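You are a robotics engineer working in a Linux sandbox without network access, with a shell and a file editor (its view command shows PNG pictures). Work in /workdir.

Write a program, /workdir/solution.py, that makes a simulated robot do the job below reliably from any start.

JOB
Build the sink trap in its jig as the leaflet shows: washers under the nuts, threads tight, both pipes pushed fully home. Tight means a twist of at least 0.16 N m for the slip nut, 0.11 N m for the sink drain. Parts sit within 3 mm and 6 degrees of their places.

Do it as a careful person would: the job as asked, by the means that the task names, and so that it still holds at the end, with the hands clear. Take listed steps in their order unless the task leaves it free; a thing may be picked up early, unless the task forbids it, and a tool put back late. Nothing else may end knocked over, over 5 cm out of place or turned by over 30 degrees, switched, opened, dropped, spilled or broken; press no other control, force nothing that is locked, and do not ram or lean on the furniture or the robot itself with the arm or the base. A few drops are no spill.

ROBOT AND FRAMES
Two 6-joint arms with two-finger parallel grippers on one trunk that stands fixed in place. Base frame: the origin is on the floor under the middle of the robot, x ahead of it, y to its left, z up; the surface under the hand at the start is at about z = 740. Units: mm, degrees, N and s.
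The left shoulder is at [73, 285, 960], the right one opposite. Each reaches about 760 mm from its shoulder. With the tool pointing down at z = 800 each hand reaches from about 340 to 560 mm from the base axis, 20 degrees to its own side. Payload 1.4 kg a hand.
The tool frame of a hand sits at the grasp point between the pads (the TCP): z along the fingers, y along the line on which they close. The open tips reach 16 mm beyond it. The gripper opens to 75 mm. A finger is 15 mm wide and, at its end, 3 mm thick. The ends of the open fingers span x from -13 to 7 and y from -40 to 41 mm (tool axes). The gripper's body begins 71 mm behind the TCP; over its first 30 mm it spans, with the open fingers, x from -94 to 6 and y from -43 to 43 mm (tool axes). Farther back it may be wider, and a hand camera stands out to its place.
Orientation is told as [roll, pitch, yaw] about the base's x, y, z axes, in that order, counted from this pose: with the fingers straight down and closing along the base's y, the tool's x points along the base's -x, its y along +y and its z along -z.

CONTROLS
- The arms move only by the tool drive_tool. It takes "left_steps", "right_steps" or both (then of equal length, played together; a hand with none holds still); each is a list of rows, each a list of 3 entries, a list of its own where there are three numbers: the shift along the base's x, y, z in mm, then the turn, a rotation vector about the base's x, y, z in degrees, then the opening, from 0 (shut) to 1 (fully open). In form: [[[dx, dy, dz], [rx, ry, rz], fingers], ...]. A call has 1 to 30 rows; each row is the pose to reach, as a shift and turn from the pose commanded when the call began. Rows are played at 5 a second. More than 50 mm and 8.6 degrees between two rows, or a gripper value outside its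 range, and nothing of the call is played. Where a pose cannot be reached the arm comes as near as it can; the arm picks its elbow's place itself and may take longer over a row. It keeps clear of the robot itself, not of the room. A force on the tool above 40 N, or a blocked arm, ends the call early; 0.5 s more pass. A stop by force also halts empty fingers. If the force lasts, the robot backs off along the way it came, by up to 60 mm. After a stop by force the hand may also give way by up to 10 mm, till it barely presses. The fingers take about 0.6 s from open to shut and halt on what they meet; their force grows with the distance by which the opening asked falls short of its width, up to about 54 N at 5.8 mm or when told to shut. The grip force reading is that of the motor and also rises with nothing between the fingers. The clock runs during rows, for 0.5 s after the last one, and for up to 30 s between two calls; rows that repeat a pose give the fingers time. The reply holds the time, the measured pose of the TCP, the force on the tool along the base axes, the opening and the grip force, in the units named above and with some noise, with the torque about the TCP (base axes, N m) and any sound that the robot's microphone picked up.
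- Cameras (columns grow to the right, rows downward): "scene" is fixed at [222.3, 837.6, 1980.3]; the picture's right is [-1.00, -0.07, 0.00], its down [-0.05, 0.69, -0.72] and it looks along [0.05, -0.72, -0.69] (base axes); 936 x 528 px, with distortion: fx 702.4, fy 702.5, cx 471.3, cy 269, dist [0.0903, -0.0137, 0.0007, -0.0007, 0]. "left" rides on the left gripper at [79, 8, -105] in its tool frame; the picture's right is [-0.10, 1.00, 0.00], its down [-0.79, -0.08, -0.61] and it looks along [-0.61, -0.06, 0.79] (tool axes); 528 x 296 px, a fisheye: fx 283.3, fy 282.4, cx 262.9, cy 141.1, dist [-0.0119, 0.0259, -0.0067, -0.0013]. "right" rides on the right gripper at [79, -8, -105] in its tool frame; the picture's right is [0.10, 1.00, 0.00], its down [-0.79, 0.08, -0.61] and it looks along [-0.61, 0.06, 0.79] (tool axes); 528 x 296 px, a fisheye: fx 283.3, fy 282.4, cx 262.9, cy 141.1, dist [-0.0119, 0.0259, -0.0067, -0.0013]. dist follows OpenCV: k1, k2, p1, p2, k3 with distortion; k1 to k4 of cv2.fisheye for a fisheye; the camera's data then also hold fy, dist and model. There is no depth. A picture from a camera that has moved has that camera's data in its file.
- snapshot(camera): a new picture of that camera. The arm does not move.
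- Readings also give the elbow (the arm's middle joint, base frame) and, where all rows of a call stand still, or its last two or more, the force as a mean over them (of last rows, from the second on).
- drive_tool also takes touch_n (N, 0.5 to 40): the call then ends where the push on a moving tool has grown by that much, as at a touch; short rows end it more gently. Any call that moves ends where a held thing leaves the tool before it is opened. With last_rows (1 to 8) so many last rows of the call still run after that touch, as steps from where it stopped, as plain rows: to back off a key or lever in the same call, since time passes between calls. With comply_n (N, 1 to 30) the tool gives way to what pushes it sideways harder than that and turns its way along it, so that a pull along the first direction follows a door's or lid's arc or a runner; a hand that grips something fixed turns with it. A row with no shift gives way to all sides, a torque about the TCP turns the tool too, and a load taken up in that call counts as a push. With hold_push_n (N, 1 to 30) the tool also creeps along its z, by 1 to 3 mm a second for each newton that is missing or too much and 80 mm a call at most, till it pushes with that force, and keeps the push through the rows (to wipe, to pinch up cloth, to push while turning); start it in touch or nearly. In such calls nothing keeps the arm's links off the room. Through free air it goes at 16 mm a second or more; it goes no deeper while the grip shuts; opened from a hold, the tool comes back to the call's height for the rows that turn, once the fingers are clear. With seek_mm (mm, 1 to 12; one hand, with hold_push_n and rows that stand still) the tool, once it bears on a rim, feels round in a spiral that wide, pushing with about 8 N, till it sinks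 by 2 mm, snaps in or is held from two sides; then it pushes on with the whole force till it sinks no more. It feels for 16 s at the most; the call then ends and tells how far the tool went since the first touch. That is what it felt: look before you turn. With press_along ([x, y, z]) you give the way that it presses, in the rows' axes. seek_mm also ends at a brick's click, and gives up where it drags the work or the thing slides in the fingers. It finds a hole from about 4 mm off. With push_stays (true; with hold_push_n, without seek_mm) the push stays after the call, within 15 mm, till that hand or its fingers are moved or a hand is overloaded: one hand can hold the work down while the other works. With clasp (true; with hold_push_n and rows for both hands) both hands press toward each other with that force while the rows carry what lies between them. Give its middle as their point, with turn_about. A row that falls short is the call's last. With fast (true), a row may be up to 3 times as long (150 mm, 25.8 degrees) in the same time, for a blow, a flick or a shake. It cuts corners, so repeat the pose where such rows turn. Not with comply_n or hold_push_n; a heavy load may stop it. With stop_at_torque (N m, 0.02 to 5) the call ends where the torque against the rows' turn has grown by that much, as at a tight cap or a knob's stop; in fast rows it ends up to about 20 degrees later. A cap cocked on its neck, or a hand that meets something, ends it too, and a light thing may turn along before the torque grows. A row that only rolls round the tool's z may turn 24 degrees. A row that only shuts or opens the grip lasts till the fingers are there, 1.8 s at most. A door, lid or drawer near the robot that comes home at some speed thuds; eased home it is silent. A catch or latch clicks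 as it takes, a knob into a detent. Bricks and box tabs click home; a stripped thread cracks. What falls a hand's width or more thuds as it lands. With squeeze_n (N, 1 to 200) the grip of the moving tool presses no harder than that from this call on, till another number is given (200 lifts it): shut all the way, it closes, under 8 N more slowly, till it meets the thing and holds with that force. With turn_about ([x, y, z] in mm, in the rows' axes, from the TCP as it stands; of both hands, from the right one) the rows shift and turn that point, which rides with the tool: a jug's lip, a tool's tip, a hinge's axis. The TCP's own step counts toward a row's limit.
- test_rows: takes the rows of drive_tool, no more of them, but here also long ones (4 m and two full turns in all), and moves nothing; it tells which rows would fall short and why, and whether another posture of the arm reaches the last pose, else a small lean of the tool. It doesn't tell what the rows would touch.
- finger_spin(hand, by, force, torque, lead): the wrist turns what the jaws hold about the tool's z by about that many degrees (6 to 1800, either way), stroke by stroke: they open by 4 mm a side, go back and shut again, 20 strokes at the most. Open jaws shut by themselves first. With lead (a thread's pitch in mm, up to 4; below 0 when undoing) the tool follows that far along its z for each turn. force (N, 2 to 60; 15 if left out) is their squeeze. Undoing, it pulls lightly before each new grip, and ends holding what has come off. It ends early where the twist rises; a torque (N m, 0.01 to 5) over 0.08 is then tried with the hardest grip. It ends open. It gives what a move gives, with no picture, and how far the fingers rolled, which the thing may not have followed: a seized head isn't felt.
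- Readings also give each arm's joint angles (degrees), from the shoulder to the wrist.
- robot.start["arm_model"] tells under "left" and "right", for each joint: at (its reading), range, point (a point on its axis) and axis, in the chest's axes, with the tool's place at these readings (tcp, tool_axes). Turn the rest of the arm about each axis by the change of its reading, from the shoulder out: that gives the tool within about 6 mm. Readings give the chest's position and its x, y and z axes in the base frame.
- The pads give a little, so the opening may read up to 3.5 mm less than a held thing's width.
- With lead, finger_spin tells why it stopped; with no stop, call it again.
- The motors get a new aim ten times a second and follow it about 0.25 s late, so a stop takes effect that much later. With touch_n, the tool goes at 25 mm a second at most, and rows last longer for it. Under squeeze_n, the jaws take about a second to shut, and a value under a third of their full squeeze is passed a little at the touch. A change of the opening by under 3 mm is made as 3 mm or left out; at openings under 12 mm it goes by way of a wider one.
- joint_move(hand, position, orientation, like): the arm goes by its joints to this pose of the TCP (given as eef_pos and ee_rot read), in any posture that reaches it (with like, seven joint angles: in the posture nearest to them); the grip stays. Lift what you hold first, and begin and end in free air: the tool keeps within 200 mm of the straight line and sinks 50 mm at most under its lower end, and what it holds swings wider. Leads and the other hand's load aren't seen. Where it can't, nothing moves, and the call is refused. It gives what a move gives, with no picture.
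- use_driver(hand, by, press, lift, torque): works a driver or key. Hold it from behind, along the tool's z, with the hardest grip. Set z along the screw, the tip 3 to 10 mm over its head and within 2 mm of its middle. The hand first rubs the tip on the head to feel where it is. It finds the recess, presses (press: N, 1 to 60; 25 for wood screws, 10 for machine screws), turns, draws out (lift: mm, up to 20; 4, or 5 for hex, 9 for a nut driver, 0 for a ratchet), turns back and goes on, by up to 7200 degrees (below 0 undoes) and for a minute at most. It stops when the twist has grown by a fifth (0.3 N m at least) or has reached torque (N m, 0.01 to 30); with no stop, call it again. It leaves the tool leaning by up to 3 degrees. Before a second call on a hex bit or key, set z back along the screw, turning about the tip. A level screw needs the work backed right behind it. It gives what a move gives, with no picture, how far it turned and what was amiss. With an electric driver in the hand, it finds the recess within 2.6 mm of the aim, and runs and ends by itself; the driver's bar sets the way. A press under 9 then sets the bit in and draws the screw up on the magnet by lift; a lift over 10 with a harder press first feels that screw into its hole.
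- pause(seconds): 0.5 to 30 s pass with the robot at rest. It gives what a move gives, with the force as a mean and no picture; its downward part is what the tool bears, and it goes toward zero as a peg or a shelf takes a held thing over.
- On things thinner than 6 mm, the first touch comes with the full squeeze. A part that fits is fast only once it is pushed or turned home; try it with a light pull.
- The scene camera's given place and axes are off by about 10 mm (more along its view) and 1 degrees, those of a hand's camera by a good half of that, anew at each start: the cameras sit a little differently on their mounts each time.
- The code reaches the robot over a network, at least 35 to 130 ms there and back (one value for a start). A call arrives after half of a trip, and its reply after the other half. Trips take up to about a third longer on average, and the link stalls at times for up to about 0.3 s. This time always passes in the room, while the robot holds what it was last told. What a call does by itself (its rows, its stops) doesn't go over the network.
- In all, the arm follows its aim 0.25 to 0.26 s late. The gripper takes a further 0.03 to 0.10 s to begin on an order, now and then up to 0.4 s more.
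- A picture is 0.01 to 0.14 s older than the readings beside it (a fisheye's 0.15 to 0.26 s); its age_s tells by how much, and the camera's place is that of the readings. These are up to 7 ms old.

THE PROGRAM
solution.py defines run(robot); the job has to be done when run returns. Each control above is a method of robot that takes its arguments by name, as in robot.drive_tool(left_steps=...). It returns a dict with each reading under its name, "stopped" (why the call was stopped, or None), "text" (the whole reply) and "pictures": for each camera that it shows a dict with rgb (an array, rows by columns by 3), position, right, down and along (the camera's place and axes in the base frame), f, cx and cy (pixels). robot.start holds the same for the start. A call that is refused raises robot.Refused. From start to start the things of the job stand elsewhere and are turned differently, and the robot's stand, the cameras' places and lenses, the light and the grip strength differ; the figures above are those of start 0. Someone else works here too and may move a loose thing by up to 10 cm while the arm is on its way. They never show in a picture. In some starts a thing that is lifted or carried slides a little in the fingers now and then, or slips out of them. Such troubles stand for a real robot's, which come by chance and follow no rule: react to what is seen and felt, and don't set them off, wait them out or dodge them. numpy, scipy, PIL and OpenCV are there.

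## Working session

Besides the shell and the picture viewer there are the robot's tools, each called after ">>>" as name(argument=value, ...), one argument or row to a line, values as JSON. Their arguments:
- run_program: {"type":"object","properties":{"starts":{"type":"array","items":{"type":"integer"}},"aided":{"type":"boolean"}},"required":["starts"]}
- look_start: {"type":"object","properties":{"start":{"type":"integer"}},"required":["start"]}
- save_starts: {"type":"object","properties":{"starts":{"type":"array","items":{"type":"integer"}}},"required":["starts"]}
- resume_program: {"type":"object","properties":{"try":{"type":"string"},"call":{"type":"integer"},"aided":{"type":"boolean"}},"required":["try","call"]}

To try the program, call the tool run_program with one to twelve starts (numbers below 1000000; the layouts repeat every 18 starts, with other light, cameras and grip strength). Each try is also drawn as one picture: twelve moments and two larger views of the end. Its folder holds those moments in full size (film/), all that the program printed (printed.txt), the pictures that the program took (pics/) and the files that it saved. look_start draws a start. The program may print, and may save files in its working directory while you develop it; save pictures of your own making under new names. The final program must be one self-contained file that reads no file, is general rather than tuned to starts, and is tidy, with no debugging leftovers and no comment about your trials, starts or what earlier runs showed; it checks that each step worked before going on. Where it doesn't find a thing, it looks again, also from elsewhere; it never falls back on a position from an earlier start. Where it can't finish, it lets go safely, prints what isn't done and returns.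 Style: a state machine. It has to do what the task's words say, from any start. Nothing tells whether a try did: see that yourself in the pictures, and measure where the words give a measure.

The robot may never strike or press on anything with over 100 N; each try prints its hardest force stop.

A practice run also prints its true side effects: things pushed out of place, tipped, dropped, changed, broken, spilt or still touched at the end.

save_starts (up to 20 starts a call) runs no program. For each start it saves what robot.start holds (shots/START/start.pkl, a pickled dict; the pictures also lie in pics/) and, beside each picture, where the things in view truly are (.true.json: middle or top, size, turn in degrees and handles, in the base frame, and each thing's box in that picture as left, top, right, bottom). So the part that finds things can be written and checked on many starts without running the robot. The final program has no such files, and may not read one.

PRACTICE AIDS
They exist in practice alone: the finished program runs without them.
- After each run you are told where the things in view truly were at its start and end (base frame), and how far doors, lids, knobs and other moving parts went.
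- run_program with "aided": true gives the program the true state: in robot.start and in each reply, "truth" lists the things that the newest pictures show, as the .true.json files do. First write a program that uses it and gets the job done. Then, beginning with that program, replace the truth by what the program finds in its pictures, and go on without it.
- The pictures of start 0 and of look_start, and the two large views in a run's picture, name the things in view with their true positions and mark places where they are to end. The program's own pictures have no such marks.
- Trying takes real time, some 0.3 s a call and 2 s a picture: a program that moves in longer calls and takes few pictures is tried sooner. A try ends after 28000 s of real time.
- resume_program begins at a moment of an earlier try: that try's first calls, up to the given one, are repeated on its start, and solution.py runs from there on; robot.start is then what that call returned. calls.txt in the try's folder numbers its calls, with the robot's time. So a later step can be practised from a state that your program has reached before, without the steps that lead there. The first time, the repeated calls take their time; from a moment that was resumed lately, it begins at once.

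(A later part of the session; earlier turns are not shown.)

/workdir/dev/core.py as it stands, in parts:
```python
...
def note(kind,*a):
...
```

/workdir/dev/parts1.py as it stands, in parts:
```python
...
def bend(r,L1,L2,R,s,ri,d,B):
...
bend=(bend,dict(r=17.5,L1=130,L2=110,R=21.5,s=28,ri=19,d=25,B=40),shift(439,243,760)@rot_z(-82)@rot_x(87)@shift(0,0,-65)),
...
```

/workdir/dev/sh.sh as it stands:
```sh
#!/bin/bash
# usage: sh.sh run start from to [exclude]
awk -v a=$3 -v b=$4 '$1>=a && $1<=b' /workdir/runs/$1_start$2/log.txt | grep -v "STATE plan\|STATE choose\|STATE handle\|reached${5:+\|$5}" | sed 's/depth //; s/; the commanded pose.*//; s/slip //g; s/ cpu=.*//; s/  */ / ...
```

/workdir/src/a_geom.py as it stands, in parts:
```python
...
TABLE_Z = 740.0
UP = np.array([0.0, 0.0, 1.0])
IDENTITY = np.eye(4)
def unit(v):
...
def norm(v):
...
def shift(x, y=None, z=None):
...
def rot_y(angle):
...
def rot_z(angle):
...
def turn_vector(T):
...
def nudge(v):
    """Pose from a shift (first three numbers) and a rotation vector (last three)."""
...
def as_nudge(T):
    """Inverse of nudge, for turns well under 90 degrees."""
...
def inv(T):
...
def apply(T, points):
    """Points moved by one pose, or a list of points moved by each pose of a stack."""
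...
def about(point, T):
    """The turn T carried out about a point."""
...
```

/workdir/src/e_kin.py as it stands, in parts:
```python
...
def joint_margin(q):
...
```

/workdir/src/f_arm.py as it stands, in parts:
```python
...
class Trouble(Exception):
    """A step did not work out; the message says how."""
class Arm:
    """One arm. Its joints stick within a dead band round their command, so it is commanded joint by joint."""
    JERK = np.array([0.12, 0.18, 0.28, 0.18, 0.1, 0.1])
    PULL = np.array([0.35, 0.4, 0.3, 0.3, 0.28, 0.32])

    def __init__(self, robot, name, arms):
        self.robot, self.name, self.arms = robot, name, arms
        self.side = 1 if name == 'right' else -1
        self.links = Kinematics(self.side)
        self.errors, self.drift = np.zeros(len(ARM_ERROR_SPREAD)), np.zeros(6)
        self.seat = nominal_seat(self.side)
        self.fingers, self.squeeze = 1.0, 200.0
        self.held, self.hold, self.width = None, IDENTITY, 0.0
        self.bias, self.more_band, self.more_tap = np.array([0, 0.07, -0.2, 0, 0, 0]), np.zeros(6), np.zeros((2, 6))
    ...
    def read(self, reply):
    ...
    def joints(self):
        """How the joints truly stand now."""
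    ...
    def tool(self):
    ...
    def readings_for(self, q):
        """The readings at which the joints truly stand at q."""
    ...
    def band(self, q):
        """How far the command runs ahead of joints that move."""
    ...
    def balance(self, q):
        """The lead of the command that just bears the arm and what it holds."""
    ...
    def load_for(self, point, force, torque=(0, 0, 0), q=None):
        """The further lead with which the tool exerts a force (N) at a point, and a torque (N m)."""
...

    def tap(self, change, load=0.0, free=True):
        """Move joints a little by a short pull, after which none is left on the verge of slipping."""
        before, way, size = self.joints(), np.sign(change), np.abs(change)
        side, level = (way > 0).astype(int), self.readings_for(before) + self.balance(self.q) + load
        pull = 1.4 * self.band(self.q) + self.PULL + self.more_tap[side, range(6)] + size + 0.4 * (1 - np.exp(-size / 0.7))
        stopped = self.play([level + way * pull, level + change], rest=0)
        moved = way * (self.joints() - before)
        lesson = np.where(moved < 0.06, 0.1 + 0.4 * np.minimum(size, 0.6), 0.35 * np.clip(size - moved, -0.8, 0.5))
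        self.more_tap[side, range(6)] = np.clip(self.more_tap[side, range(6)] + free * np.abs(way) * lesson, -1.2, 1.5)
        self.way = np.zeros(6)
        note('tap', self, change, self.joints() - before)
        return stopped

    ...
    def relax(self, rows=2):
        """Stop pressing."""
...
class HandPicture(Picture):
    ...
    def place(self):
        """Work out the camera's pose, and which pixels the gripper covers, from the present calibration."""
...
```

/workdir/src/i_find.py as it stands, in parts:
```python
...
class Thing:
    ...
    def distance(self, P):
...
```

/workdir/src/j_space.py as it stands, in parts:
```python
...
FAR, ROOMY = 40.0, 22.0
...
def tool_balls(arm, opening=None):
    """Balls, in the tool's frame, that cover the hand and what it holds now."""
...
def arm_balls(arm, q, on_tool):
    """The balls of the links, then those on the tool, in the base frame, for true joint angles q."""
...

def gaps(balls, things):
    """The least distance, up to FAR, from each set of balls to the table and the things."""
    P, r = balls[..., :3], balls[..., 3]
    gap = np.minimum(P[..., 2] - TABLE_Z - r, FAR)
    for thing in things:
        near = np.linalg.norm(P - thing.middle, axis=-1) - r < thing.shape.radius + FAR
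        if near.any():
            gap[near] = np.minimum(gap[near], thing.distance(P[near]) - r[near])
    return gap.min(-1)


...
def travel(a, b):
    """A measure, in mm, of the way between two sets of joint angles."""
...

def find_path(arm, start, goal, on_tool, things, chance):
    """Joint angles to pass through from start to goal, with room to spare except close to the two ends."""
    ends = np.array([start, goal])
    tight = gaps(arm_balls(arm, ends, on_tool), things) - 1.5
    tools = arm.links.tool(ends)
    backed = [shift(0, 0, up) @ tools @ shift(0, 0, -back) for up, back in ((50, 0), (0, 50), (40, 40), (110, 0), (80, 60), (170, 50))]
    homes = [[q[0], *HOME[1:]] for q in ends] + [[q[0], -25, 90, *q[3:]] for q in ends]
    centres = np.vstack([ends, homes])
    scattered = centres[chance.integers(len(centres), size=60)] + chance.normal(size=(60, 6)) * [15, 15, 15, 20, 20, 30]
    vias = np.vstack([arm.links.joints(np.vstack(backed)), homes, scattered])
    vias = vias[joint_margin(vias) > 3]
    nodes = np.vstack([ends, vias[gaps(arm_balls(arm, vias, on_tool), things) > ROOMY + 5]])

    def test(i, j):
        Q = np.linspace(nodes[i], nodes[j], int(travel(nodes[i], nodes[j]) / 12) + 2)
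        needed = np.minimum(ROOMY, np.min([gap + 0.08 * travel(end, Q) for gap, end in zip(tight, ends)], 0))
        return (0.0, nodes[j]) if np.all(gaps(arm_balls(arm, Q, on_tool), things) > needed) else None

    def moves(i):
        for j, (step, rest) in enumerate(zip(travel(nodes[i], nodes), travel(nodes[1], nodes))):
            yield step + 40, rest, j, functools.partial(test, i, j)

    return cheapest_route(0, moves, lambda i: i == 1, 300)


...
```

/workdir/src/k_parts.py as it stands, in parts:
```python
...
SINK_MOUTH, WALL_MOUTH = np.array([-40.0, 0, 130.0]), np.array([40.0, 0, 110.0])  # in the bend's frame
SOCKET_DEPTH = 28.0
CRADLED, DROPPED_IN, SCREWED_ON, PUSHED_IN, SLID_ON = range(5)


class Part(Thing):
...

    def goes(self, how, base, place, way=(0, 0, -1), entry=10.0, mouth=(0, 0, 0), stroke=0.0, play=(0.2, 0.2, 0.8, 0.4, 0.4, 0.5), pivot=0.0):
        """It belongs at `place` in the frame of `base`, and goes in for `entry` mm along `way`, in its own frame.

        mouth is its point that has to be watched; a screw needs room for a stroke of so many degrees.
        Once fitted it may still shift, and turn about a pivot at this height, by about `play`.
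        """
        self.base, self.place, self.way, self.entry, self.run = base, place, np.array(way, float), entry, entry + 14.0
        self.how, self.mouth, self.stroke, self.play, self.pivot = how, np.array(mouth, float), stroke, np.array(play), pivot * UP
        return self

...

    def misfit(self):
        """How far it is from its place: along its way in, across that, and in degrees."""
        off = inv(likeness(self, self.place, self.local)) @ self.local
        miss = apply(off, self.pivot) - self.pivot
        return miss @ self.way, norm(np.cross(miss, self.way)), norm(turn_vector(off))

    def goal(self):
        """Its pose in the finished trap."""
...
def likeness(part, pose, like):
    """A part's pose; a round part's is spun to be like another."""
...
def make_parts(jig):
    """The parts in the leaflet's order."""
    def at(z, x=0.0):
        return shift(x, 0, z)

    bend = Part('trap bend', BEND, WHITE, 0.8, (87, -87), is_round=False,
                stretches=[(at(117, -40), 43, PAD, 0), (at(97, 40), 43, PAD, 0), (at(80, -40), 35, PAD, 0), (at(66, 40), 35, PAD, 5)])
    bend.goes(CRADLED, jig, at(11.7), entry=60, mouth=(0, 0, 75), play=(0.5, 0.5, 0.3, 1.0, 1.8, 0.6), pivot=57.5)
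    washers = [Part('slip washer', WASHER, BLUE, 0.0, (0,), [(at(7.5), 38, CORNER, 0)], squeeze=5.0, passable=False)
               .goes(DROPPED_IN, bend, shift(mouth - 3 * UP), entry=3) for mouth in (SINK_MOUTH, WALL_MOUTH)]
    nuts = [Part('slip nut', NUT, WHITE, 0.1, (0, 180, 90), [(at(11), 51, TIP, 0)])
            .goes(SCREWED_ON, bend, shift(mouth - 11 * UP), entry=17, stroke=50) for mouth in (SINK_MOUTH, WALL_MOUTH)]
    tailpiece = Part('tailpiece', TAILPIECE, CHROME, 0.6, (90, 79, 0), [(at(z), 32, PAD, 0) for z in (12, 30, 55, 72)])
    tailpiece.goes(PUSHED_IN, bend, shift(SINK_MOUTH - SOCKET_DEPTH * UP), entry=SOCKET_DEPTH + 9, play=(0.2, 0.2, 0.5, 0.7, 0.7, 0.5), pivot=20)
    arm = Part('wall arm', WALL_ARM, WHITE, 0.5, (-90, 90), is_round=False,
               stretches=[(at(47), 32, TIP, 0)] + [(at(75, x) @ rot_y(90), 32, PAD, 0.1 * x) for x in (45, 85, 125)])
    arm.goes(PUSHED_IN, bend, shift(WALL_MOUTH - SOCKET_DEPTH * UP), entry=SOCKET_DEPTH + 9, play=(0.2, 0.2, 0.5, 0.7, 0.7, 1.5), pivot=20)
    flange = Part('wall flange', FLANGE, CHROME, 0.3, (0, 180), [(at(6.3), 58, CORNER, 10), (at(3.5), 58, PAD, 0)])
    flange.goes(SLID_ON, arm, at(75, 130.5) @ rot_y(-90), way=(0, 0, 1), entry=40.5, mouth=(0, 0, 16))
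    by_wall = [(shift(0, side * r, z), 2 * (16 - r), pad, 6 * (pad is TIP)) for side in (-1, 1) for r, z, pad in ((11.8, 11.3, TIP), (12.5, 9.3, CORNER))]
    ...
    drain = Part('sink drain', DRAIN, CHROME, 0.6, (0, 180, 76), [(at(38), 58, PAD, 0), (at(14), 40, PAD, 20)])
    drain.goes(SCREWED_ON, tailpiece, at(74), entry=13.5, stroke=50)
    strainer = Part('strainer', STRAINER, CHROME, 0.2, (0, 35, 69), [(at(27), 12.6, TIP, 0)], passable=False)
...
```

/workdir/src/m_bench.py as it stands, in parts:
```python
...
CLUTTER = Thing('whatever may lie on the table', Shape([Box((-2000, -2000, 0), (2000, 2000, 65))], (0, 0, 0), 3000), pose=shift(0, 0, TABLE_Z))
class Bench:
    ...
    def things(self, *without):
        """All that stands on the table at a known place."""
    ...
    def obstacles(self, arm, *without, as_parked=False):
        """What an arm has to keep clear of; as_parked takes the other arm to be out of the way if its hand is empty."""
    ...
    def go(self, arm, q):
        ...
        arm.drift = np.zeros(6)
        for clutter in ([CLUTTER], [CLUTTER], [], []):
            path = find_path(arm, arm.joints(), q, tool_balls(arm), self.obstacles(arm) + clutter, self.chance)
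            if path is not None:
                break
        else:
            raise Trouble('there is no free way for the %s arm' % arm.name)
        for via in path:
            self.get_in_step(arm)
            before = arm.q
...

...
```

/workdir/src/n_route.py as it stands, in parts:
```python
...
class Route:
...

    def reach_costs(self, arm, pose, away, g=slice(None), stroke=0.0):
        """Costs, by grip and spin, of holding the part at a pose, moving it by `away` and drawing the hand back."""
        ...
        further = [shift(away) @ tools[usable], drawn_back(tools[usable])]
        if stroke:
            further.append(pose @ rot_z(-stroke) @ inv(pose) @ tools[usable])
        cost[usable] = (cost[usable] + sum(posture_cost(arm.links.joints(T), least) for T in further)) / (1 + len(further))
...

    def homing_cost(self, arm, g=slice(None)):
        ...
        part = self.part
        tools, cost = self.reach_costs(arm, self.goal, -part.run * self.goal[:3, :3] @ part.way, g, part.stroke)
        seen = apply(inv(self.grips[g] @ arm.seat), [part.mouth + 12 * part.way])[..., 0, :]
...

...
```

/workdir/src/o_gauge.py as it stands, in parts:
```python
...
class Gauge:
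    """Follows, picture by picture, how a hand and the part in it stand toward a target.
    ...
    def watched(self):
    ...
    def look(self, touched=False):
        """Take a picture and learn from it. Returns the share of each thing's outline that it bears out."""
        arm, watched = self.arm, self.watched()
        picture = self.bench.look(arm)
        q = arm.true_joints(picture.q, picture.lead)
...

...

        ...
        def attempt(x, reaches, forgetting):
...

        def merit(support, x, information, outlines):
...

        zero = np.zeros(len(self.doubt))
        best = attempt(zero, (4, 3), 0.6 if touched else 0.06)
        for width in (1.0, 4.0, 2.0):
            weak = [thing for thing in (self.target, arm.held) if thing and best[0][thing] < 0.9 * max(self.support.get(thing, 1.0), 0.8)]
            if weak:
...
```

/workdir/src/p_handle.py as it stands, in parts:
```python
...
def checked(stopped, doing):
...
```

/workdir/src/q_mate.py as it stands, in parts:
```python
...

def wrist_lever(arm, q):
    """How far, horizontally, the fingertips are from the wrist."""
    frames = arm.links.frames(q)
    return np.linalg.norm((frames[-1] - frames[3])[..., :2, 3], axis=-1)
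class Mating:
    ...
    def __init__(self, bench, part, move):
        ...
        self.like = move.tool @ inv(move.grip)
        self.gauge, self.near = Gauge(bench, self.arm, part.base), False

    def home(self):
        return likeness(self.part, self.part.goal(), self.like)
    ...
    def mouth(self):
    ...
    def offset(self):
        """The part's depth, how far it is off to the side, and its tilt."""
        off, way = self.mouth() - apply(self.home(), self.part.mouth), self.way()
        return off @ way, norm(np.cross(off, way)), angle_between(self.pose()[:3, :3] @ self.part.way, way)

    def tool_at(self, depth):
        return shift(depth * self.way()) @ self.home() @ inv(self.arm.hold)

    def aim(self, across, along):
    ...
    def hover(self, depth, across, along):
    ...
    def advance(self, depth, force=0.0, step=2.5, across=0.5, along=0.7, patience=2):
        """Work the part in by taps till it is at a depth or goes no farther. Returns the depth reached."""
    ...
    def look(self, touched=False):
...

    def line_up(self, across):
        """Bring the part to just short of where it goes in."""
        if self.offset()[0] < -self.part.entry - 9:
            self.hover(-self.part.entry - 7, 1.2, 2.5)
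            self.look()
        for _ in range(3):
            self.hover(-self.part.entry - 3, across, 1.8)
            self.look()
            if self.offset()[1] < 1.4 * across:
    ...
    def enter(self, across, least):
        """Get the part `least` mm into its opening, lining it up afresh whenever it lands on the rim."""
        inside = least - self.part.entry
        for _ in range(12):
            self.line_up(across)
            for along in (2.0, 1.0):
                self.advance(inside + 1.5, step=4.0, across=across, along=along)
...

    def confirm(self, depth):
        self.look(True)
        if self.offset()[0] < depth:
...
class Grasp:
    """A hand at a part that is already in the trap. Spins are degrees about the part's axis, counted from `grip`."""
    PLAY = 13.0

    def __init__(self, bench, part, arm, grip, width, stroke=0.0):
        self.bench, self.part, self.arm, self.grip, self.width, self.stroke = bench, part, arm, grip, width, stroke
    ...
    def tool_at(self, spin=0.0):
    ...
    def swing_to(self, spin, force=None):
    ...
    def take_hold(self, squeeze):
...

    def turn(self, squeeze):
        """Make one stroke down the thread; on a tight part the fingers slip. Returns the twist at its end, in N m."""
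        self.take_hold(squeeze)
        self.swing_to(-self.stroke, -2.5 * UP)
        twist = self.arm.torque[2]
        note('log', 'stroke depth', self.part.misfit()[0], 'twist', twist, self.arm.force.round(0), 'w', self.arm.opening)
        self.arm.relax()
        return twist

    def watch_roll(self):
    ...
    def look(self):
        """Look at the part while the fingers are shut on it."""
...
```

```bash
cd /workdir; for s in 21 25 20; do grep "PLAN wall arm\|PLAN tailp" runs/059_start$s/log.txt | cut -c1-130 | head -9; done; dev/sh.sh 059 21 1300 1376 '#\|advance' | tail -12;  dev/sh.sh 059 25 1290 1448 '#\|advance' | tail -22 | cut -c1-50 | paste - - ; dev/sh.sh 059 20 905 980 '#' | cut -c1-120 | tail -42
```

```text
659 PLAN tailpiece pick r z12 t16 j3=67 o22 | pass>l z55 | place l z55 t28 j3=73 o22
673 PLAN tailpiece pass>l z55 | place l z55 t28 j3=73 o22
691 PLAN tailpiece place l z55 t30 j3=77 o22
747 PLAN tailpiece place l z55 t33 j3=82 o22
792 PLAN tailpiece place l z55 t34 j3=82 o22
878 PLAN tailpiece place l z55 t33 j3=85 o22
1049 PLAN tailpiece place l z55 t34 j3=71 o22
1088 PLAN tailpiece place l z55 t35 j3=81 o22
1118 PLAN tailpiece place l z55 t32 j3=80 o22
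932 PLAN tailpiece pick r z12 t37 j3=70 o22 | pass>l z55 | place l z55 t30 j3=88 o22
946 PLAN tailpiece pass>l z55 | place l z55 t30 j3=88 o22
970 PLAN tailpiece place l z54 t30 j3=87 o22
1053 PLAN tailpiece place l z54 t31 j3=85 o22
1239 PLAN wall arm pick r z75 t30 j3=93 o22 | pass>l z75 | place l z75 t76 j3=130 o22
1255 PLAN wall arm pass>l z75 | place l z75 t76 j3=130 o22
1274 PLAN wall arm place l z74 t77 j3=130 o14
1452 PLAN wall arm place l z75 t77 j3=130 o14
1612 PLAN wall arm place l z75 t77 j3=130 o14
718 PLAN tailpiece pick r z12 t0 j3=85 o22 | put r z12 t0 j3=153 o22 | pick l z55 t45 j3=106 o22 | place l z55 t47 j3=81 o22
731 PLAN tailpiece put r z11 t0 j3=153 o22 | pick l z55 t45 j3=106 o22 | place l z55 t47 j3=81 o22
739 PLAN tailpiece pick l z54 t45 j3=106 o22 | place l z55 t47 j3=81 o22
755 PLAN tailpiece place l z55 t47 j3=81 o22
830 PLAN wall arm pick r z75 t15 j3=80 o22 | pass>l z75 | place l z75 t77 j3=127 o22
849 PLAN wall arm pass>l z75 | place l z75 t77 j3=127 o22
873 PLAN wall arm place l z75 t77 j3=127 o14
1333 look -34.1 side 1.0 tilt 2.5 F [ 1. -1. 0.] w 30.8
1342 look -39.5 side 0.8 tilt 2.8 F [ 0. -0. 0.] w 30.9
1347 look -39.7 side 0.6 tilt 2.6 F [-0. 0. -0.] w 30.9
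1352 look -33.6 side 0.5 tilt 3.5 F [-0. 1. -1.] w 30.7
1355 look -33.9 side 1.0 tilt 3.3 F [0. 0. 1.] w 30.7
1358 look -40.9 side 0.4 tilt 2.7 F [ 1. -0. 0.] w 30.9
1364 look -33.2 side 3.1 tilt 2.8 F [ 1. -0. 0.] w 30.7
1368 look -33.4 side 3.0 tilt 2.6 F [-0. 1. 0.] w 30.7
1372 look -33.6 side 2.2 tilt 2.8 F [-0. -0. 0.] w 30.7
1375 look -33.2 side 2.4 tilt 3.7 F [-0. 0. 0.] w 30.7
1375 TROUBLE the wall arm sticks on its way in
1375 STATE recover wall arm t=2000
1341 look -38.9 side 0.5 tilt 0.6 F [ 0. -0. 0.] w	1347 look -34.7 side 1.4 tilt 1.1 F [-0. 0. -0.] w
1350 look -39.9 side 0.8 tilt 0.8 F [ 0. 0. -0.] w	1354 look -38.8 side 0.3 tilt 0.7 F [-0. -1. 0.] w
1361 look -34.8 side 1.0 tilt 1.8 F [ 0. -0. 0.] w	1370 look -39.9 side 0.8 tilt 1.0 F [ 0. 0. -0.] w
1376 look -39.7 side 0.7 tilt 1.0 F [0. 0. 1.] w 3	1385 look -39.6 side 0.4 tilt 1.0 F [-1. 0. 1.] w 
1391 look -34.5 side 2.1 tilt 1.2 F [1. 0. 0.] w 3	1400 look -40.1 side 0.3 tilt 1.7 F [-0. -1. 0.] w
1406 look -34.4 side 1.8 tilt 1.9 F [ 0. -1. -0.] 	1410 look -39.8 side 0.7 tilt 1.6 F [-0. -0. -1.] 
1416 look -34.6 side 1.4 tilt 1.3 F [-1. -0. -1.] 	1422 look -39.5 side 0.3 tilt 1.2 F [-1. 1. 1.] w 
1428 look -34.4 side 1.7 tilt 1.6 F [-1. 1. -1.] w	1431 look -39.5 side 0.5 tilt 1.2 F [-0. -1. 0.] w
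1437 look -34.3 side 1.3 tilt 2.1 F [-2. 0. 0.] w 	1439 look -39.1 side 0.8 tilt 1.6 F [0. 1. 0.] w 3
1441 look -39.4 side 0.3 tilt 1.8 F [-1. -1. 0.] w	1448 look -34.2 side 1.6 tilt 2.2 F [-1. -1. 0.] w
1448 TROUBLE the wall arm does not go in	1448 STATE recover wall arm t=2309
915 advance 0 -28.4 side 1.5 tilt 2.1 F [-0. -0. -0.] w 31.2
916 advance 0 -26.9 side 1.4 tilt 2.1 F [ 1. 0. -0.] w 31.2
917 advance 0 -26.5 side 2.2 tilt 2.1 F [-0. 0. -0.] w 31.2
918 advance 0 -24.6 side 2.7 tilt 2.3 F [ 0. -0. 0.] w 31.2
919 advance 0 -24.4 side 2.0 tilt 2.5 F [ 0. 1. -0.] w 31.2
920 advance 0 -22.2 side 1.4 tilt 2.5 F [-1. 1. 0.] w 31.2
921 advance 0 -20.7 side 1.1 tilt 2.5 F [-0. -0. 0.] w 31.2
922 advance 0 -20.7 side 1.2 tilt 2.4 F [ 1. -0. 0.] w 31.2
923 advance 0 -20.7 side 1.3 tilt 2.4 F [-0. -1. 0.] w 31.2
924 advance 0 -20.9 side 1.1 tilt 2.4 F [ 1. -0. 0.] w 31.0
925 look -20.7 side 1.2 tilt 2.4 F [ 1. -0. 0.] w 31.0
926 advance 0 -20.1 side 1.3 tilt 2.4 F [-1. 2. -1.] w 31.0
927 advance 0 -19.8 side 2.3 tilt 2.5 F [-1. 0. -0.] w 31.0
928 advance 0 -19.7 side 2.0 tilt 2.6 F [-1. -0. 0.] w 31.0
929 advance 0 -19.8 side 1.2 tilt 2.6 F [-1. 0. 1.] w 31.0
930 look -20.1 side 0.8 tilt 2.7 F [-1. 0. 1.] w 31.0
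931 advance 2 -20.7 side 0.3 tilt 2.7 F [ 1. -0. 1.] w 31.0
932 advance 2 -15.9 side 0.9 tilt 2.5 F [ 2. -1. 0.] w 31.0
933 advance 2 -11.4 side 1.1 tilt 2.6 F [ 2. -1. 1.] w 31.0
934 advance 2 -6.9 side 1.5 tilt 2.7 F [1. 0. 0.] w 31.0
935 advance 2 -2.9 side 1.7 tilt 2.7 F [ 1. -0. 0.] w 31.0
936 advance 2 -2.0 side 2.2 tilt 2.5 F [-0. -1. 2.] w 31.0
937 advance 2 -1.9 side 2.7 tilt 2.5 F [-1. 0. 3.] w 31.0
938 advance 2 -1.9 side 3.2 tilt 2.4 F [ 0. -1. 2.] w 31.0
939 look 0.2 side 0.9 tilt 1.8 F [ 0. -1. 2.] w 31.0
940 STATE push_home wall arm t=1590
940 grasp 431.36 left 33.85 32.0 0
956 spin -2.37
961 spin -0.47
962 push 4.0 True [ 1. -0. 4.] [ 0.22 -0.02 -0.06] 1.24 [-0.8 -1.6 0.4 -0.4 0.2 -0.4]
963 push 8.0 True [-0. 1. 9.] [ 0.52 -0.09 0. ] 1.24 [-0.1 -1.8 1.3 -0.4 -0. -0.5]
965 push 12.0 True [-2. 1. 13.] [ 0.66 -0.16 -0.03] 1.29 [ 1. -1.3 -0.5 -0.1 -0.3 -0.2]
966 STOPPED drive_tool stopped in row 4 (left hand): the arm was blocked
966 push 16.0 True [-1. -0. 2.] [0.19 0.09 0.08] 1.29 [ 2. -4.2 -9.9 0.1 -0.2 -0.6]
968 SOUND heard snap
968 push 20.0 False [ 2. -3. 2.] [ 0.06 0.01 -0.03] 1.52 [ 1.7 -0.5 -2.4 -0.2 -0.4 -0.3]
968 push 24.0 False [ 2. -3. 2.] [ 0.06 0.01 -0.03] 1.52 [ 1.7 -0.5 -2.4 -0.2 -0.4 -0.3]
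970 roll -4.78 4.78
976 roll 0.16 0.54
979 STATE examine wall arm t=1639
979 EXAMINED wall arm 1.2 0.5 2.3 bend [-1. 0.2 0.9 0.1 1.1 0.6] arm 512 -37 875 y-89 t3
979 PLAN wall flange pick l z14 t45 j3=89 o17 | pass>r z3 | place r z3 t81 j3=132 o17
```

```bash
cd /workdir; which gcc cc g++; cat > solution.py <<'E'
import time
def run(robot):
    print(time.strftime('%T'), robot.start['time'])
E
```

```text
which: no gcc in (/usr/local/sbin:/usr/local/bin:/usr/sbin:/usr/bin:/sbin:/bin)
which: no cc in (/usr/local/sbin:/usr/local/bin:/usr/sbin:/usr/bin:/sbin:/bin)
which: no g++ in (/usr/local/sbin:/usr/local/bin:/usr/sbin:/usr/bin:/sbin:/bin)
```

>>> resume_program(
  try="059_start21",
  call=25,
)

```text
start 21: the program ran to its end; ended at 45 s after 0 calls; force stops 0; side effects: none; picture: runs/060_start21/film.png
truly, at the start (base frame, mm): trap bend middle [462.0, 213.0, 760.0], turned -86.0 degrees; slip washer middle [400.0, -109.0, 767.0], turned -110.0 degrees; slip washer middle [375.0, -175.0, 767.0], turned -110.0 degrees; wall flange middle [515.0, 473.0, 748.0], turned 51.0 degrees; tailpiece gasket middle [351.0, -241.0, 767.0], turned -110.0 degrees; drain strainer middle [650.0, -163.0, 757.0], turned -48.0 degrees; slip nut middle [326.0, 272.0, 750.0], turned 149.0 degrees; slip nut middle [370.0, 443.0, 750.0], turned 153.0 degrees; chrome tailpiece middle [613.0, -283.0, 756.0], turned 68.0 degrees; wall arm middle [466.0, -449.0, 756.0], turned -23.0 degrees; sink drain middle [591.0, 356.0, 759.0], turned -114.0 degrees; peg board middle [406.0, -192.0, 757.0], turned -110.0 degrees
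truly, at the end (base frame, mm): trap bend middle [462.0, 213.0, 760.0], turned -86.0 degrees; slip washer middle [400.0, -109.0, 767.0], turned -110.0 degrees; slip washer middle [375.0, -175.0, 767.0], turned -110.0 degrees; wall flange middle [515.0, 473.0, 748.0], turned 51.0 degrees; tailpiece gasket middle [351.0, -241.0, 767.0], turned -110.0 degrees; drain strainer middle [650.0, -163.0, 757.0], turned -48.0 degrees; slip nut middle [326.0, 272.0, 750.0], turned 149.0 degrees; slip nut middle [370.0, 443.0, 750.0], turned 153.0 degrees; chrome tailpiece middle [613.0, -283.0, 756.0], turned 68.0 degrees; wall arm middle [466.0, -449.0, 756.0], turned -23.0 degrees; sink drain middle [591.0, 356.0, 759.0], turned -114.0 degrees; peg board middle [406.0, -192.0, 757.0], turned -110.0 degrees
20:42:31 44.5
```

>>> resume_program(
  try="059_start23",
  call=25,
)

```text
start 23: the program ran to its end; ended at 43 s after 0 calls; force stops 0; side effects: none; picture: runs/061_start23/film.png
truly, at the start (base frame, mm): trap bend middle [640.0, 215.0, 760.0], turned -91.0 degrees; slip washer middle [440.0, -155.0, 767.0], turned -93.0 degrees; slip washer middle [436.0, -225.0, 767.0], turned -93.0 degrees; wall flange middle [714.0, 398.0, 748.0], turned 102.0 degrees; tailpiece gasket middle [432.0, -295.0, 767.0], turned -93.0 degrees; drain strainer middle [512.0, 24.0, 769.0], turned -24.0 degrees; slip nut middle [503.0, 489.0, 750.0], turned -14.0 degrees; slip nut middle [513.0, 372.0, 750.0], turned 176.0 degrees; chrome tailpiece middle [539.0, -493.0, 756.0], turned 175.0 degrees; wall arm middle [584.0, -411.0, 756.0], turned 0.0 degrees; sink drain middle [391.0, 289.0, 759.0], turned 141.0 degrees; peg board middle [471.0,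 -232.0, 757.0], turned -93.0 degrees
truly, at the end (base frame, mm): trap bend middle [640.0, 215.0, 760.0], turned -91.0 degrees; slip washer middle [440.0, -155.0, 767.0], turned -93.0 degrees; slip washer middle [436.0, -225.0, 767.0], turned -93.0 degrees; wall flange middle [714.0, 398.0, 748.0], turned 102.0 degrees; tailpiece gasket middle [432.0, -295.0, 767.0], turned -93.0 degrees; drain strainer middle [512.0, 24.0, 769.0], turned -24.0 degrees; slip nut middle [503.0, 489.0, 750.0], turned -14.0 degrees; slip nut middle [513.0, 372.0, 750.0], turned 176.0 degrees; chrome tailpiece middle [539.0, -493.0, 756.0], turned 175.0 degrees; wall arm middle [584.0, -411.0, 756.0], turned 0.0 degrees; sink drain middle [391.0, 289.0, 759.0], turned 141.0 degrees; peg board middle [471.0, -232.0, 757.0], turned -93.0 degrees
20:43:25 42.6
```

```bash
cd /workdir; cat > dev/ed.py <<'E'
def sub(f,*pairs):
    p='/workdir/src/'+f if '/' not in f else f; s=open(p).read()
    for a,b in zip(pairs[::2],pairs[1::2]):
        assert s.count(a)==1,(f,s.count(a),a[:70])
        s=s.replace(a,b)
    open(p,'w').write(s)
E
cd dev; python - <<'E'
from ed import sub
sub('j_space.py','''def gaps(balls, things):
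    """The least distance, up to FAR, from each set of balls to the table and the things."""
    P, r = balls[..., :3], balls[..., 3]
    gap = np.minimum(P[..., 2] - TABLE_Z - r, FAR)
    for thing in things:
        near = np.linalg.norm(P - thing.middle, axis=-1) - r < thing.shape.radius + FAR
        if near.any():
            gap[near] = np.minimum(gap[near], thing.distance(P[near]) - r[near])
    return gap.min(-1)
''','''def gaps_to_each(balls, things):
    """The least distance, up to FAR, from each set of balls to the table and to each of the things."""
    P, r = balls[..., :3], balls[..., 3]
    each = [np.min(P[..., 2] - TABLE_Z - r, -1)]
    for thing in things:
        gap, near = np.full(r.shape, FAR), np.linalg.norm(P - thing.middle, axis=-1) - r < thing.shape.radius + FAR
        if near.any():
            gap[near] = thing.distance(P[near]) - r[near]
        each.append(gap.min(-1))
    return np.minimum(each, FAR)


def gaps(balls, things):
    return gaps_to_each(balls, things).min(0)
''','''def find_path(arm, start, goal, on_tool, things, chance):
    """Joint angles to pass through from start to goal, with room to spare except close to the two ends."""
    ends = np.array([start, goal])
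    tight = gaps(arm_balls(arm, ends, on_tool), things) - 1.5
''','''def find_path(arm, start, goal, on_tool, things, room, slope, chance):
    """Joint angles to pass through from start to goal, keeping `room` from all things.

    From those that are nearer than that at one of the ends, the way has to draw off at least at this slope.
    """
    ends = np.array([start, goal])
    tight = gaps_to_each(arm_balls(arm, ends, on_tool), things) - 1.5
''','''vias[gaps(arm_balls(arm, vias, on_tool), things) > ROOMY + 5]])''','''vias[gaps(arm_balls(arm, vias, on_tool), things) > room]])''',
'''        needed = np.minimum(ROOMY, np.min([gap + 0.08 * travel(end, Q) for gap, end in zip(tight, ends)], 0))
        return (0.0, nodes[j]) if np.all(gaps(arm_balls(arm, Q, on_tool), things) > needed) else None
''','''        needed = np.minimum(room, np.min(tight[..., None] + slope * travel(ends[:, None], Q), 1))
        return (0.0, nodes[j]) if np.all(gaps_to_each(arm_balls(arm, Q, on_tool), things) > needed) else None
''','((50, 0), (0, 50), (40, 40), (110, 0), (80, 60), (170, 50))','((30, 0), (60, 0), (0, 50), (40, 40), (110, 0), (80, 60), (170, 50))')
sub('m_bench.py','''        for clutter in ([CLUTTER], [CLUTTER], [], []):
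            path = find_path(arm, arm.joints(), q, tool_balls(arm), self.obstacles(arm) + clutter, self.chance)
''','''        for clutter, room, slope in (([CLUTTER], 30, 0.2), ([CLUTTER], ROOMY, 0.12), ([], ROOMY, 0.1), ([], 18, 0.04), ([], 15, 0.0)):
            path = find_path(arm, arm.joints(), q, tool_balls(arm), self.obstacles(arm) + clutter, room, slope, self.chance)
''','''        for via in path:
''','''        note('path', arm, path, room, slope)
        for via in path:
''')
sub('f_arm.py','''    def tap(self, change, load=0.0, free=True):
        """Move joints a little by a short pull, after which none is left on the verge of slipping."""
        before, way, size = self.joints(), np.sign(change), np.abs(change)
        side, level = (way > 0).astype(int), self.readings_for(before) + self.balance(self.q) + load
        pull = 1.4 * self.band(self.q) + self.PULL + self.more_tap[side, range(6)] + size + 0.4 * (1 - np.exp(-size / 0.7))
        stopped = self.play([level + way * pull, level + change], rest=0)
''','''    def least_pull(self, way):
        """The short pull, in these directions, that only just stirs the joints."""
        return way * (1.4 * self.band(self.q) + self.PULL + self.more_tap[(way > 0).astype(int), range(6)])

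    def shake(self, goal, point, forces):
        """Draw the tool toward a pose while tapping all joints to and fro, so that none sticks and the hand yields like a spring.

        There is one round of taps for each of the forces, which the tool is to exert at a point.
        """
        path = np.linspace(self.joints(), self.links.joints(goal), len(forces) + 1)[1:]
        if joint_margin(path).min() < -1.5:
            raise Trouble('the %s arm cannot reach that far' % self.name)
        levels = [self.readings_for(q) + self.balance(q) + self.load_for(point, force) for q, force in zip(path, forces)]
        self.way = np.zeros(6)
        return self.play([level + self.least_pull(way) for level in levels for way in self.SHAKE] + levels[-1:], rest=0)

    def tap(self, change, load=0.0, free=True):
        """Move joints a little by a short pull, after which none is left on the verge of slipping."""
        before, way, size = self.joints(), np.sign(change), np.abs(change)
        side, level = (way > 0).astype(int), self.readings_for(before) + self.balance(self.q) + load
        stopped = self.play([level + self.least_pull(way) + change + 0.4 * way * (1 - np.exp(-size / 0.7)), level + change], rest=0)
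''','''    PULL = np.array([0.35, 0.4, 0.3, 0.3, 0.28, 0.32])
''','''    PULL = np.array([0.35, 0.4, 0.3, 0.3, 0.28, 0.32])
    SHAKE = np.array([[0, 1, -1, 0, 1, 0], [1, 0, 0, 1, 0, 1], [0, -1, 1, 0, -1, 0], [-1, 0, 0, -1, 0, -1]])
''')
sub('k_parts.py','''mouth=(0, 0, 0), stroke=0.0, play''','''mouth=(0, 0, 0), turned=IDENTITY, play''',
'''mouth is its point that has to be watched; a screw needs room for a stroke of so many degrees.''','''mouth is its point that has to be watched; the hand that fits it must also be able to hold it `turned`.''',
'self.how, self.mouth, self.stroke, self.play, self.pivot = how, np.array(mouth, float), stroke,','self.how, self.mouth, self.turned, self.play, self.pivot = how, np.array(mouth, float), turned,',
'entry=17, stroke=50)','entry=17, turned=rot_z(-50))','entry=13.5, stroke=50)','entry=13.5, turned=rot_z(-50))',
'''    tailpiece.goes(PUSHED_IN, bend, shift(SINK_MOUTH - SOCKET_DEPTH * UP), entry=SOCKET_DEPTH + 9, play=(0.2, 0.2, 0.5, 0.7, 0.7, 0.5), pivot=20)
''','''    tailpiece.goes(PUSHED_IN, bend, shift(SINK_MOUTH - SOCKET_DEPTH * UP), entry=SOCKET_DEPTH + 9, turned=at(40) @ rot_y(-10),
                   play=(0.2, 0.2, 0.5, 0.7, 0.7, 0.5), pivot=20)
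''','''    arm.goes(PUSHED_IN, bend, shift(WALL_MOUTH - SOCKET_DEPTH * UP), entry=SOCKET_DEPTH + 9, play=(0.2, 0.2, 0.5, 0.7, 0.7, 1.5), pivot=20)
''','''    arm.goes(PUSHED_IN, bend, shift(WALL_MOUTH - SOCKET_DEPTH * UP), entry=SOCKET_DEPTH + 9, turned=at(40) @ rot_y(10),
             play=(0.2, 0.2, 0.5, 0.7, 0.7, 1.5), pivot=20)
''','''    def misfit(self):
''','''    def deviation(self):
        """The nudge, about its pivot, by which it differs from its place."""
        return as_nudge(shift(-self.pivot) @ inv(likeness(self, self.place, self.local)) @ self.local @ shift(self.pivot))

    def rein_in(self):
        """What sits in the jig or is fast cannot stray far, so draw its supposed pose back toward its place."""
        if self.fast or (self.done and self.how == CRADLED):
            limits = np.array([0.4, 0.4, 0.6, 0.7, 0.7, 180] if self.fast else [0.8, 0.8, 0.8, 2.0, ROLL + 0.7, 1.0])
            self.local = likeness(self, self.place, self.local) @ about(self.pivot, nudge(np.clip(self.deviation(), -limits, limits)))

    def misfit(self):
''','''        off = inv(likeness(self, self.place, self.local)) @ self.local
        miss = apply(off, self.pivot) - self.pivot
        return miss @ self.way, norm(np.cross(miss, self.way)), norm(turn_vector(off))
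''','''        miss, turns = np.split(self.deviation(), 2)
        return miss @ self.way, norm(np.cross(miss, self.way)), norm(turns)
''','SOCKET_DEPTH = 28.0\n','SOCKET_DEPTH = 28.0\nROLL = 4.5  # degrees by which the bend can roll in the jig, either way\n')
sub('n_route.py','g=slice(None), stroke=0.0):','g=slice(None), turned=IDENTITY):','''        if stroke:
            further.append(pose @ rot_z(-stroke) @ inv(pose) @ tools[usable])''','''        if turned is not IDENTITY:
            further.append(pose @ turned @ inv(pose) @ tools[usable])''','g, part.stroke)','g, part.turned)')
sub('o_gauge.py','''        arm, watched = self.arm, self.watched()
''','''        arm, watched, bend = self.arm, self.watched(), self.bench.parts[0]
        for thing in self.doubts:
            thing.rein_in()
''','''        zero = np.zeros(len(self.doubt))
        best = attempt(zero, (4, 3), 0.6 if touched else 0.06)
''','''        starts = [np.zeros(len(self.doubt))]
        if touched and bend.done and bend in self.doubts:
            rolls = np.array([-ROLL, 0, ROLL]) - bend.deviation()[4]
            starts += [roll * np.eye(len(self.doubt))[-2] for roll in rolls if abs(roll) > 1.5]
        best = max((attempt(x, (4, 3), 0.6 if touched else 0.06) for x in starts), key=lambda found: merit(*found))
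''')
E
grep -n "def as_nudge" -A8 ../src/a_geom.py; grep -n "def spun" -A8 ../src/a_geom.py; grep -n "def about\|def turn\b\|def turn(" -A4 ../src/a_geom.py; for s in 18 20 21 25; do grep "stroke depth\|^[0-9]* grasp\|left the tool" ../runs/059_start$s/log.txt | head -24 | awk '/grasp/{printf "\nG%s t%d: ",$NF,$5} /stroke/{printf "%.1f/%.2f ",$4,$6} /left the/{printf "STOP%s ",$7}'; done
```

```text
97:def as_nudge(T):
98-    """Inverse of nudge, for turns well under 90 degrees."""
99-    v = (T[..., [2, 0, 1], [1, 2, 0]] - T[..., [1, 2, 0], [2, 0, 1]]) / 2
100-    sine = np.sqrt(np.sum(v * v, -1)) + 1e-12
101-    angle = np.degrees(np.arctan2(sine, (T[..., 0, 0] + T[..., 1, 1] + T[..., 2, 2] - 1) / 2))
102-    return np.concatenate([T[..., :3, 3], v * (angle / sine)[..., None]], -1)
103-
104-
105-def inv(T):
145:def spun(pose, like):
146-    """A pose turned about its own z till it is as much like another as it can be."""
147-    M = inv(pose) @ like
148-    return pose @ rot_z(np.degrees(np.arctan2(M[1, 0] - M[0, 1], M[0, 0] + M[1, 1])))
80:def turn(vector):
81-    T = np.eye(4)
82-    T[:3, :3] = cv2.Rodrigues(np.radians(np.asarray(vector, float)))[0]
83-    return T
84-
--
117:def about(point, T):
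118-    """The turn T carried out about a point."""
119-    return shift(point) @ T @ shift(-np.asarray(point, float))
120-
121-

G150 t11: -6.0/0.05 -5.1/0.11 -4.1/0.09 -3.1/0.06 -1.8/0.09 -0.9/0.33 STOP30 
G120 t2: STOP19 
G150 t11: -3.1/0.27 STOP19 
G120 t20: -2.4/0.68 STOP21 
G150 t42: -0.1/0.68 -0.0/0.33 
G150 t24: 
G120 t27: -5.7/0.05 -5.2/0.06 -4.5/0.08 -3.9/0.07 -3.2/0.09 -2.5/0.09 -1.7/0.12 -0.8/0.12 -0.3/0.34 STOP21 
G90 t21: 0.2/0.37 0.2/0.29 STOP18 
G150 t15: STOP25 
G90 t11: STOP19 
G120 t41: STOP16 
G120 t57: 0.0/0.17 -0.4/0.00 
G0 t28: 
G90 t29: -5.7/0.07 -5.5/0.09 -5.0/0.09 -4.5/0.07 -3.9/0.07 -3.4/0.09 -2.8/0.08 -2.2/0.08 -1.7/0.10 -1.0/0.36 -0.3/0.48 
G90 t37: -6.3/0.07 -5.6/0.05 -5.0/0.11 -4.3/0.12 -3.7/0.12 -3.2/0.09 -2.7/0.10 -2.2/0.07 -1.4/0.09 -0.6/0.28 
G0 t28: 
G120 t28: -6.4/0.04 -5.8/0.08 -5.0/0.08 -4.3/0.12 -3.4/0.12 -2.6/0.10 -1.7/0.12 -0.8/0.60 STOP25 
G90 t31: -0.3/0.35 -0.3/0.20 -0.3/0.63 -0.4/0.22 -0.5/0.31 STOP16 
G150 t34: STOP22 
G90 t8: STOP21 STOP1 
G150 t9: 
```

```bash
cd /workdir/dev; python - <<'E'
from ed import sub
sub('q_mate.py','''        self.gauge, self.near = Gauge(bench, self.arm, part.base), False
''','''        self.gauge, self.near = Gauge(bench, self.arm, part.base), False
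        self.aside, self.slant = np.zeros(3), IDENTITY
''','''        off, way = self.mouth() - apply(self.home(), self.part.mouth), self.way()
''','''        off, way = self.mouth() - apply(self.home(), self.part.mouth) - self.aside, self.way()
''','''        return shift(depth * self.way()) @ self.home() @ inv(self.arm.hold)
''','''        """The tool's pose with the part at a depth, set aside and slanted as is wanted at present."""
        home = self.home()
        return shift(depth * self.way() + self.aside) @ about(apply(home, self.part.mouth), self.slant) @ home @ inv(self.arm.hold)
''','''    def line_up(self, across):
        """Bring the part to just short of where it goes in."""
        if self.offset()[0] < -self.part.entry - 9:
            self.hover(-self.part.entry - 7, 1.2, 2.5)
            self.look()
        for _ in range(3):
            self.hover(-self.part.entry - 3, across, 1.8)
''','''    def line_up(self, across, short=3.0):
        """Bring the part to just short of where it goes in."""
        if self.offset()[0] < -self.part.entry - short - 6:
            self.hover(-self.part.entry - short - 4, 1.2, 2.5)
            self.look()
        for _ in range(3):
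            self.hover(-self.part.entry - short, across, 1.8)
''','''        """Get the part `least` mm into its opening, lining it up afresh whenever it lands on the rim."""
        inside = least - self.part.entry
        for _ in range(12):
            self.line_up(across)
''','''        """Get the part `least` mm into its opening. Whenever it lands on the rim, try a little to one side."""
        inside = least - self.part.entry
        sideways = unit(np.cross(self.way(), self.mouth() - (self.arm.tool() @ self.arm.seat)[:3, 3]))
        for ahead, beside in ((0, 0), (0, 0), (1, 0), (-1, 0), (0, 0.7), (0, -0.7), (1.8, 0), (-1.8, 0), (1, 0.7), (-1, -0.7), (1, -0.7), (-1, 0.7)):
            self.aside = ahead * np.cross(self.way(), sideways) + beside * sideways
            self.line_up(across)
''','''    def confirm(self, depth):
''','''    def work_in(self):
        """Get a pipe through nut and washer, which leave it less play than the camera can make out.

        It is set down leaning outward, so that one edge dips into the nut, and is then rubbed outward till that edge
        meets the wall of the hole. Under its push the bend rolls outward to its stop, and stays there.
        """
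        arm, bend, side = self.arm, self.part.base, np.sign(self.part.place[0, 3])
        outward, sideways = side * bend.goal()[:3, 0], side * bend.goal()[:3, 1]
        self.aside, self.slant = -2.5 * outward + ERR[0], turn((ROLL + 5 - side * bend.deviation()[4]) * sideways + ERR[1])
        self.line_up(1.0, 6.0)
        self.advance(3 - self.part.entry, step=4.0, across=1.0, along=1.5)
        self.look(True)
        self.aside, depth, idle = np.zeros(3), self.offset()[0], 0
        while depth < -5 and idle < 5:
            self.slant = turn(np.interp(depth, (-32, -26, -20), (5, 2.5, -1.5)) * sideways + ERR[1])
            rolled = about(apply(bend.pose, bend.pivot), turn((ROLL - side * bend.deviation()[4]) * sideways))
            rubs = (0, 2, 4, 4, 0) if idle == 0 else (-2, -3, -3, 2, 4, 4, 0)
            forces = [(3 + idle * 0.7) * self.way() + (depth < -21 or idle > 0) * rub * outward for rub in rubs]
            checked(arm.shake(rolled @ self.tool_at(depth + 8), self.mouth(), forces), 'fitting the ' + self.part.name)
            self.look(True)
            note('log', '    roll', bend.deviation().round(1))
            depth, idle = self.offset()[0], 0 if self.offset()[0] > depth + 2 else idle + 1
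        self.slant = IDENTITY

    def confirm(self, depth):
''','''    def turn(self, squeeze):
        """Make one stroke down the thread; on a tight part the fingers slip. Returns the twist at its end, in N m."""
        self.take_hold(squeeze)
        self.swing_to(-self.stroke, -2.5 * UP)
        twist = self.arm.torque[2]
        note('log', 'stroke depth', self.part.misfit()[0], 'twist', twist, self.arm.force.round(0), 'w', self.arm.opening)
        self.arm.relax()
        return twist
''','''    def turn(self, stroke):
        """Make one stroke down the thread, with a squeeze under which the fingers slip on a tight part.

        Returns whether the part has resisted like a tight one.
        """
        self.take_hold(17.0)
        for spin in np.linspace(0, -stroke, (stroke + 49) // 50 + 1)[1:]:
            self.swing_to(spin, -2.5 * UP)
            resisted = self.arm.torque[2] > self.TIGHT
            note('log', 'stroke', spin, 'depth', self.part.misfit()[0], 'twist', self.arm.torque[2], 'w', self.arm.opening)
            if resisted:
                break
        self.arm.relax()
        return resisted
''','''    PLAY = 13.0
''','''    PLAY = 13.0
    TIGHT = 0.28  # N m, as read with the friction of the joints
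''','''

def wrist_lever''','''
ERR = [0, 0]

def wrist_lever''' ) if 0 else None
E
python - <<'E'
import re
src=open('/dev/stdin').read() if 0 else None
E
grep -n "wrist_lever" -B4 ../src/q_mate.py | head -12
```

```text
1-
2-
3-# ---------------------------------------------------------------- fitting a part
4-
5:def wrist_lever(arm, q):
--
137-        options, pads = [], apply(part.grips, [PAD])[:, 0]
138-        for arm in bench.arms:
139-            obstacles = bench.obstacles(arm, part, as_parked=True)
140-            Q = arm.links.joints(part.pose @ part.spins @ part.grips[:, None])
141:            costs = posture_cost(Q, 8) + 0.02 * travel(arm.q, Q) + 0.15 * wrist_lever(arm, Q) + bench.distaste(arm, Q)
```

```bash
ls -t /tmp/bash_jobs.*/ | head -3; d=$(ls -dt /tmp/bash_jobs.*/* | sed -n 2p); ls -la $d; grep -rl "def work_in" /tmp 2>/dev/null | head
```

```text
2d931c61dee9
total 40
drwxr-xr-x   9 agent agent 4096 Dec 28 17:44 .
drwxr-xr-x  22 root  root  4096 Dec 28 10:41 ..
drwxr-xr-x   4 agent agent 4096 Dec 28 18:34 bak
drwxr-xr-x   3 agent agent 4096 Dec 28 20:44 dev
drwxr-xr-x   2 agent agent 4096 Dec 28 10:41 pics
drwxr-xr-x 103 agent agent 4096 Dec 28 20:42 runs
drwxr-xr-x  38 agent agent 4096 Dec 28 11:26 shots
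-rw-r--r--   1 agent agent   80 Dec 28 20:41 solution.py
drwxr-xr-x   2 agent agent 4096 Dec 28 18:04 src
drwxr-xr-x   3 agent agent 4096 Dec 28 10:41 start0
```

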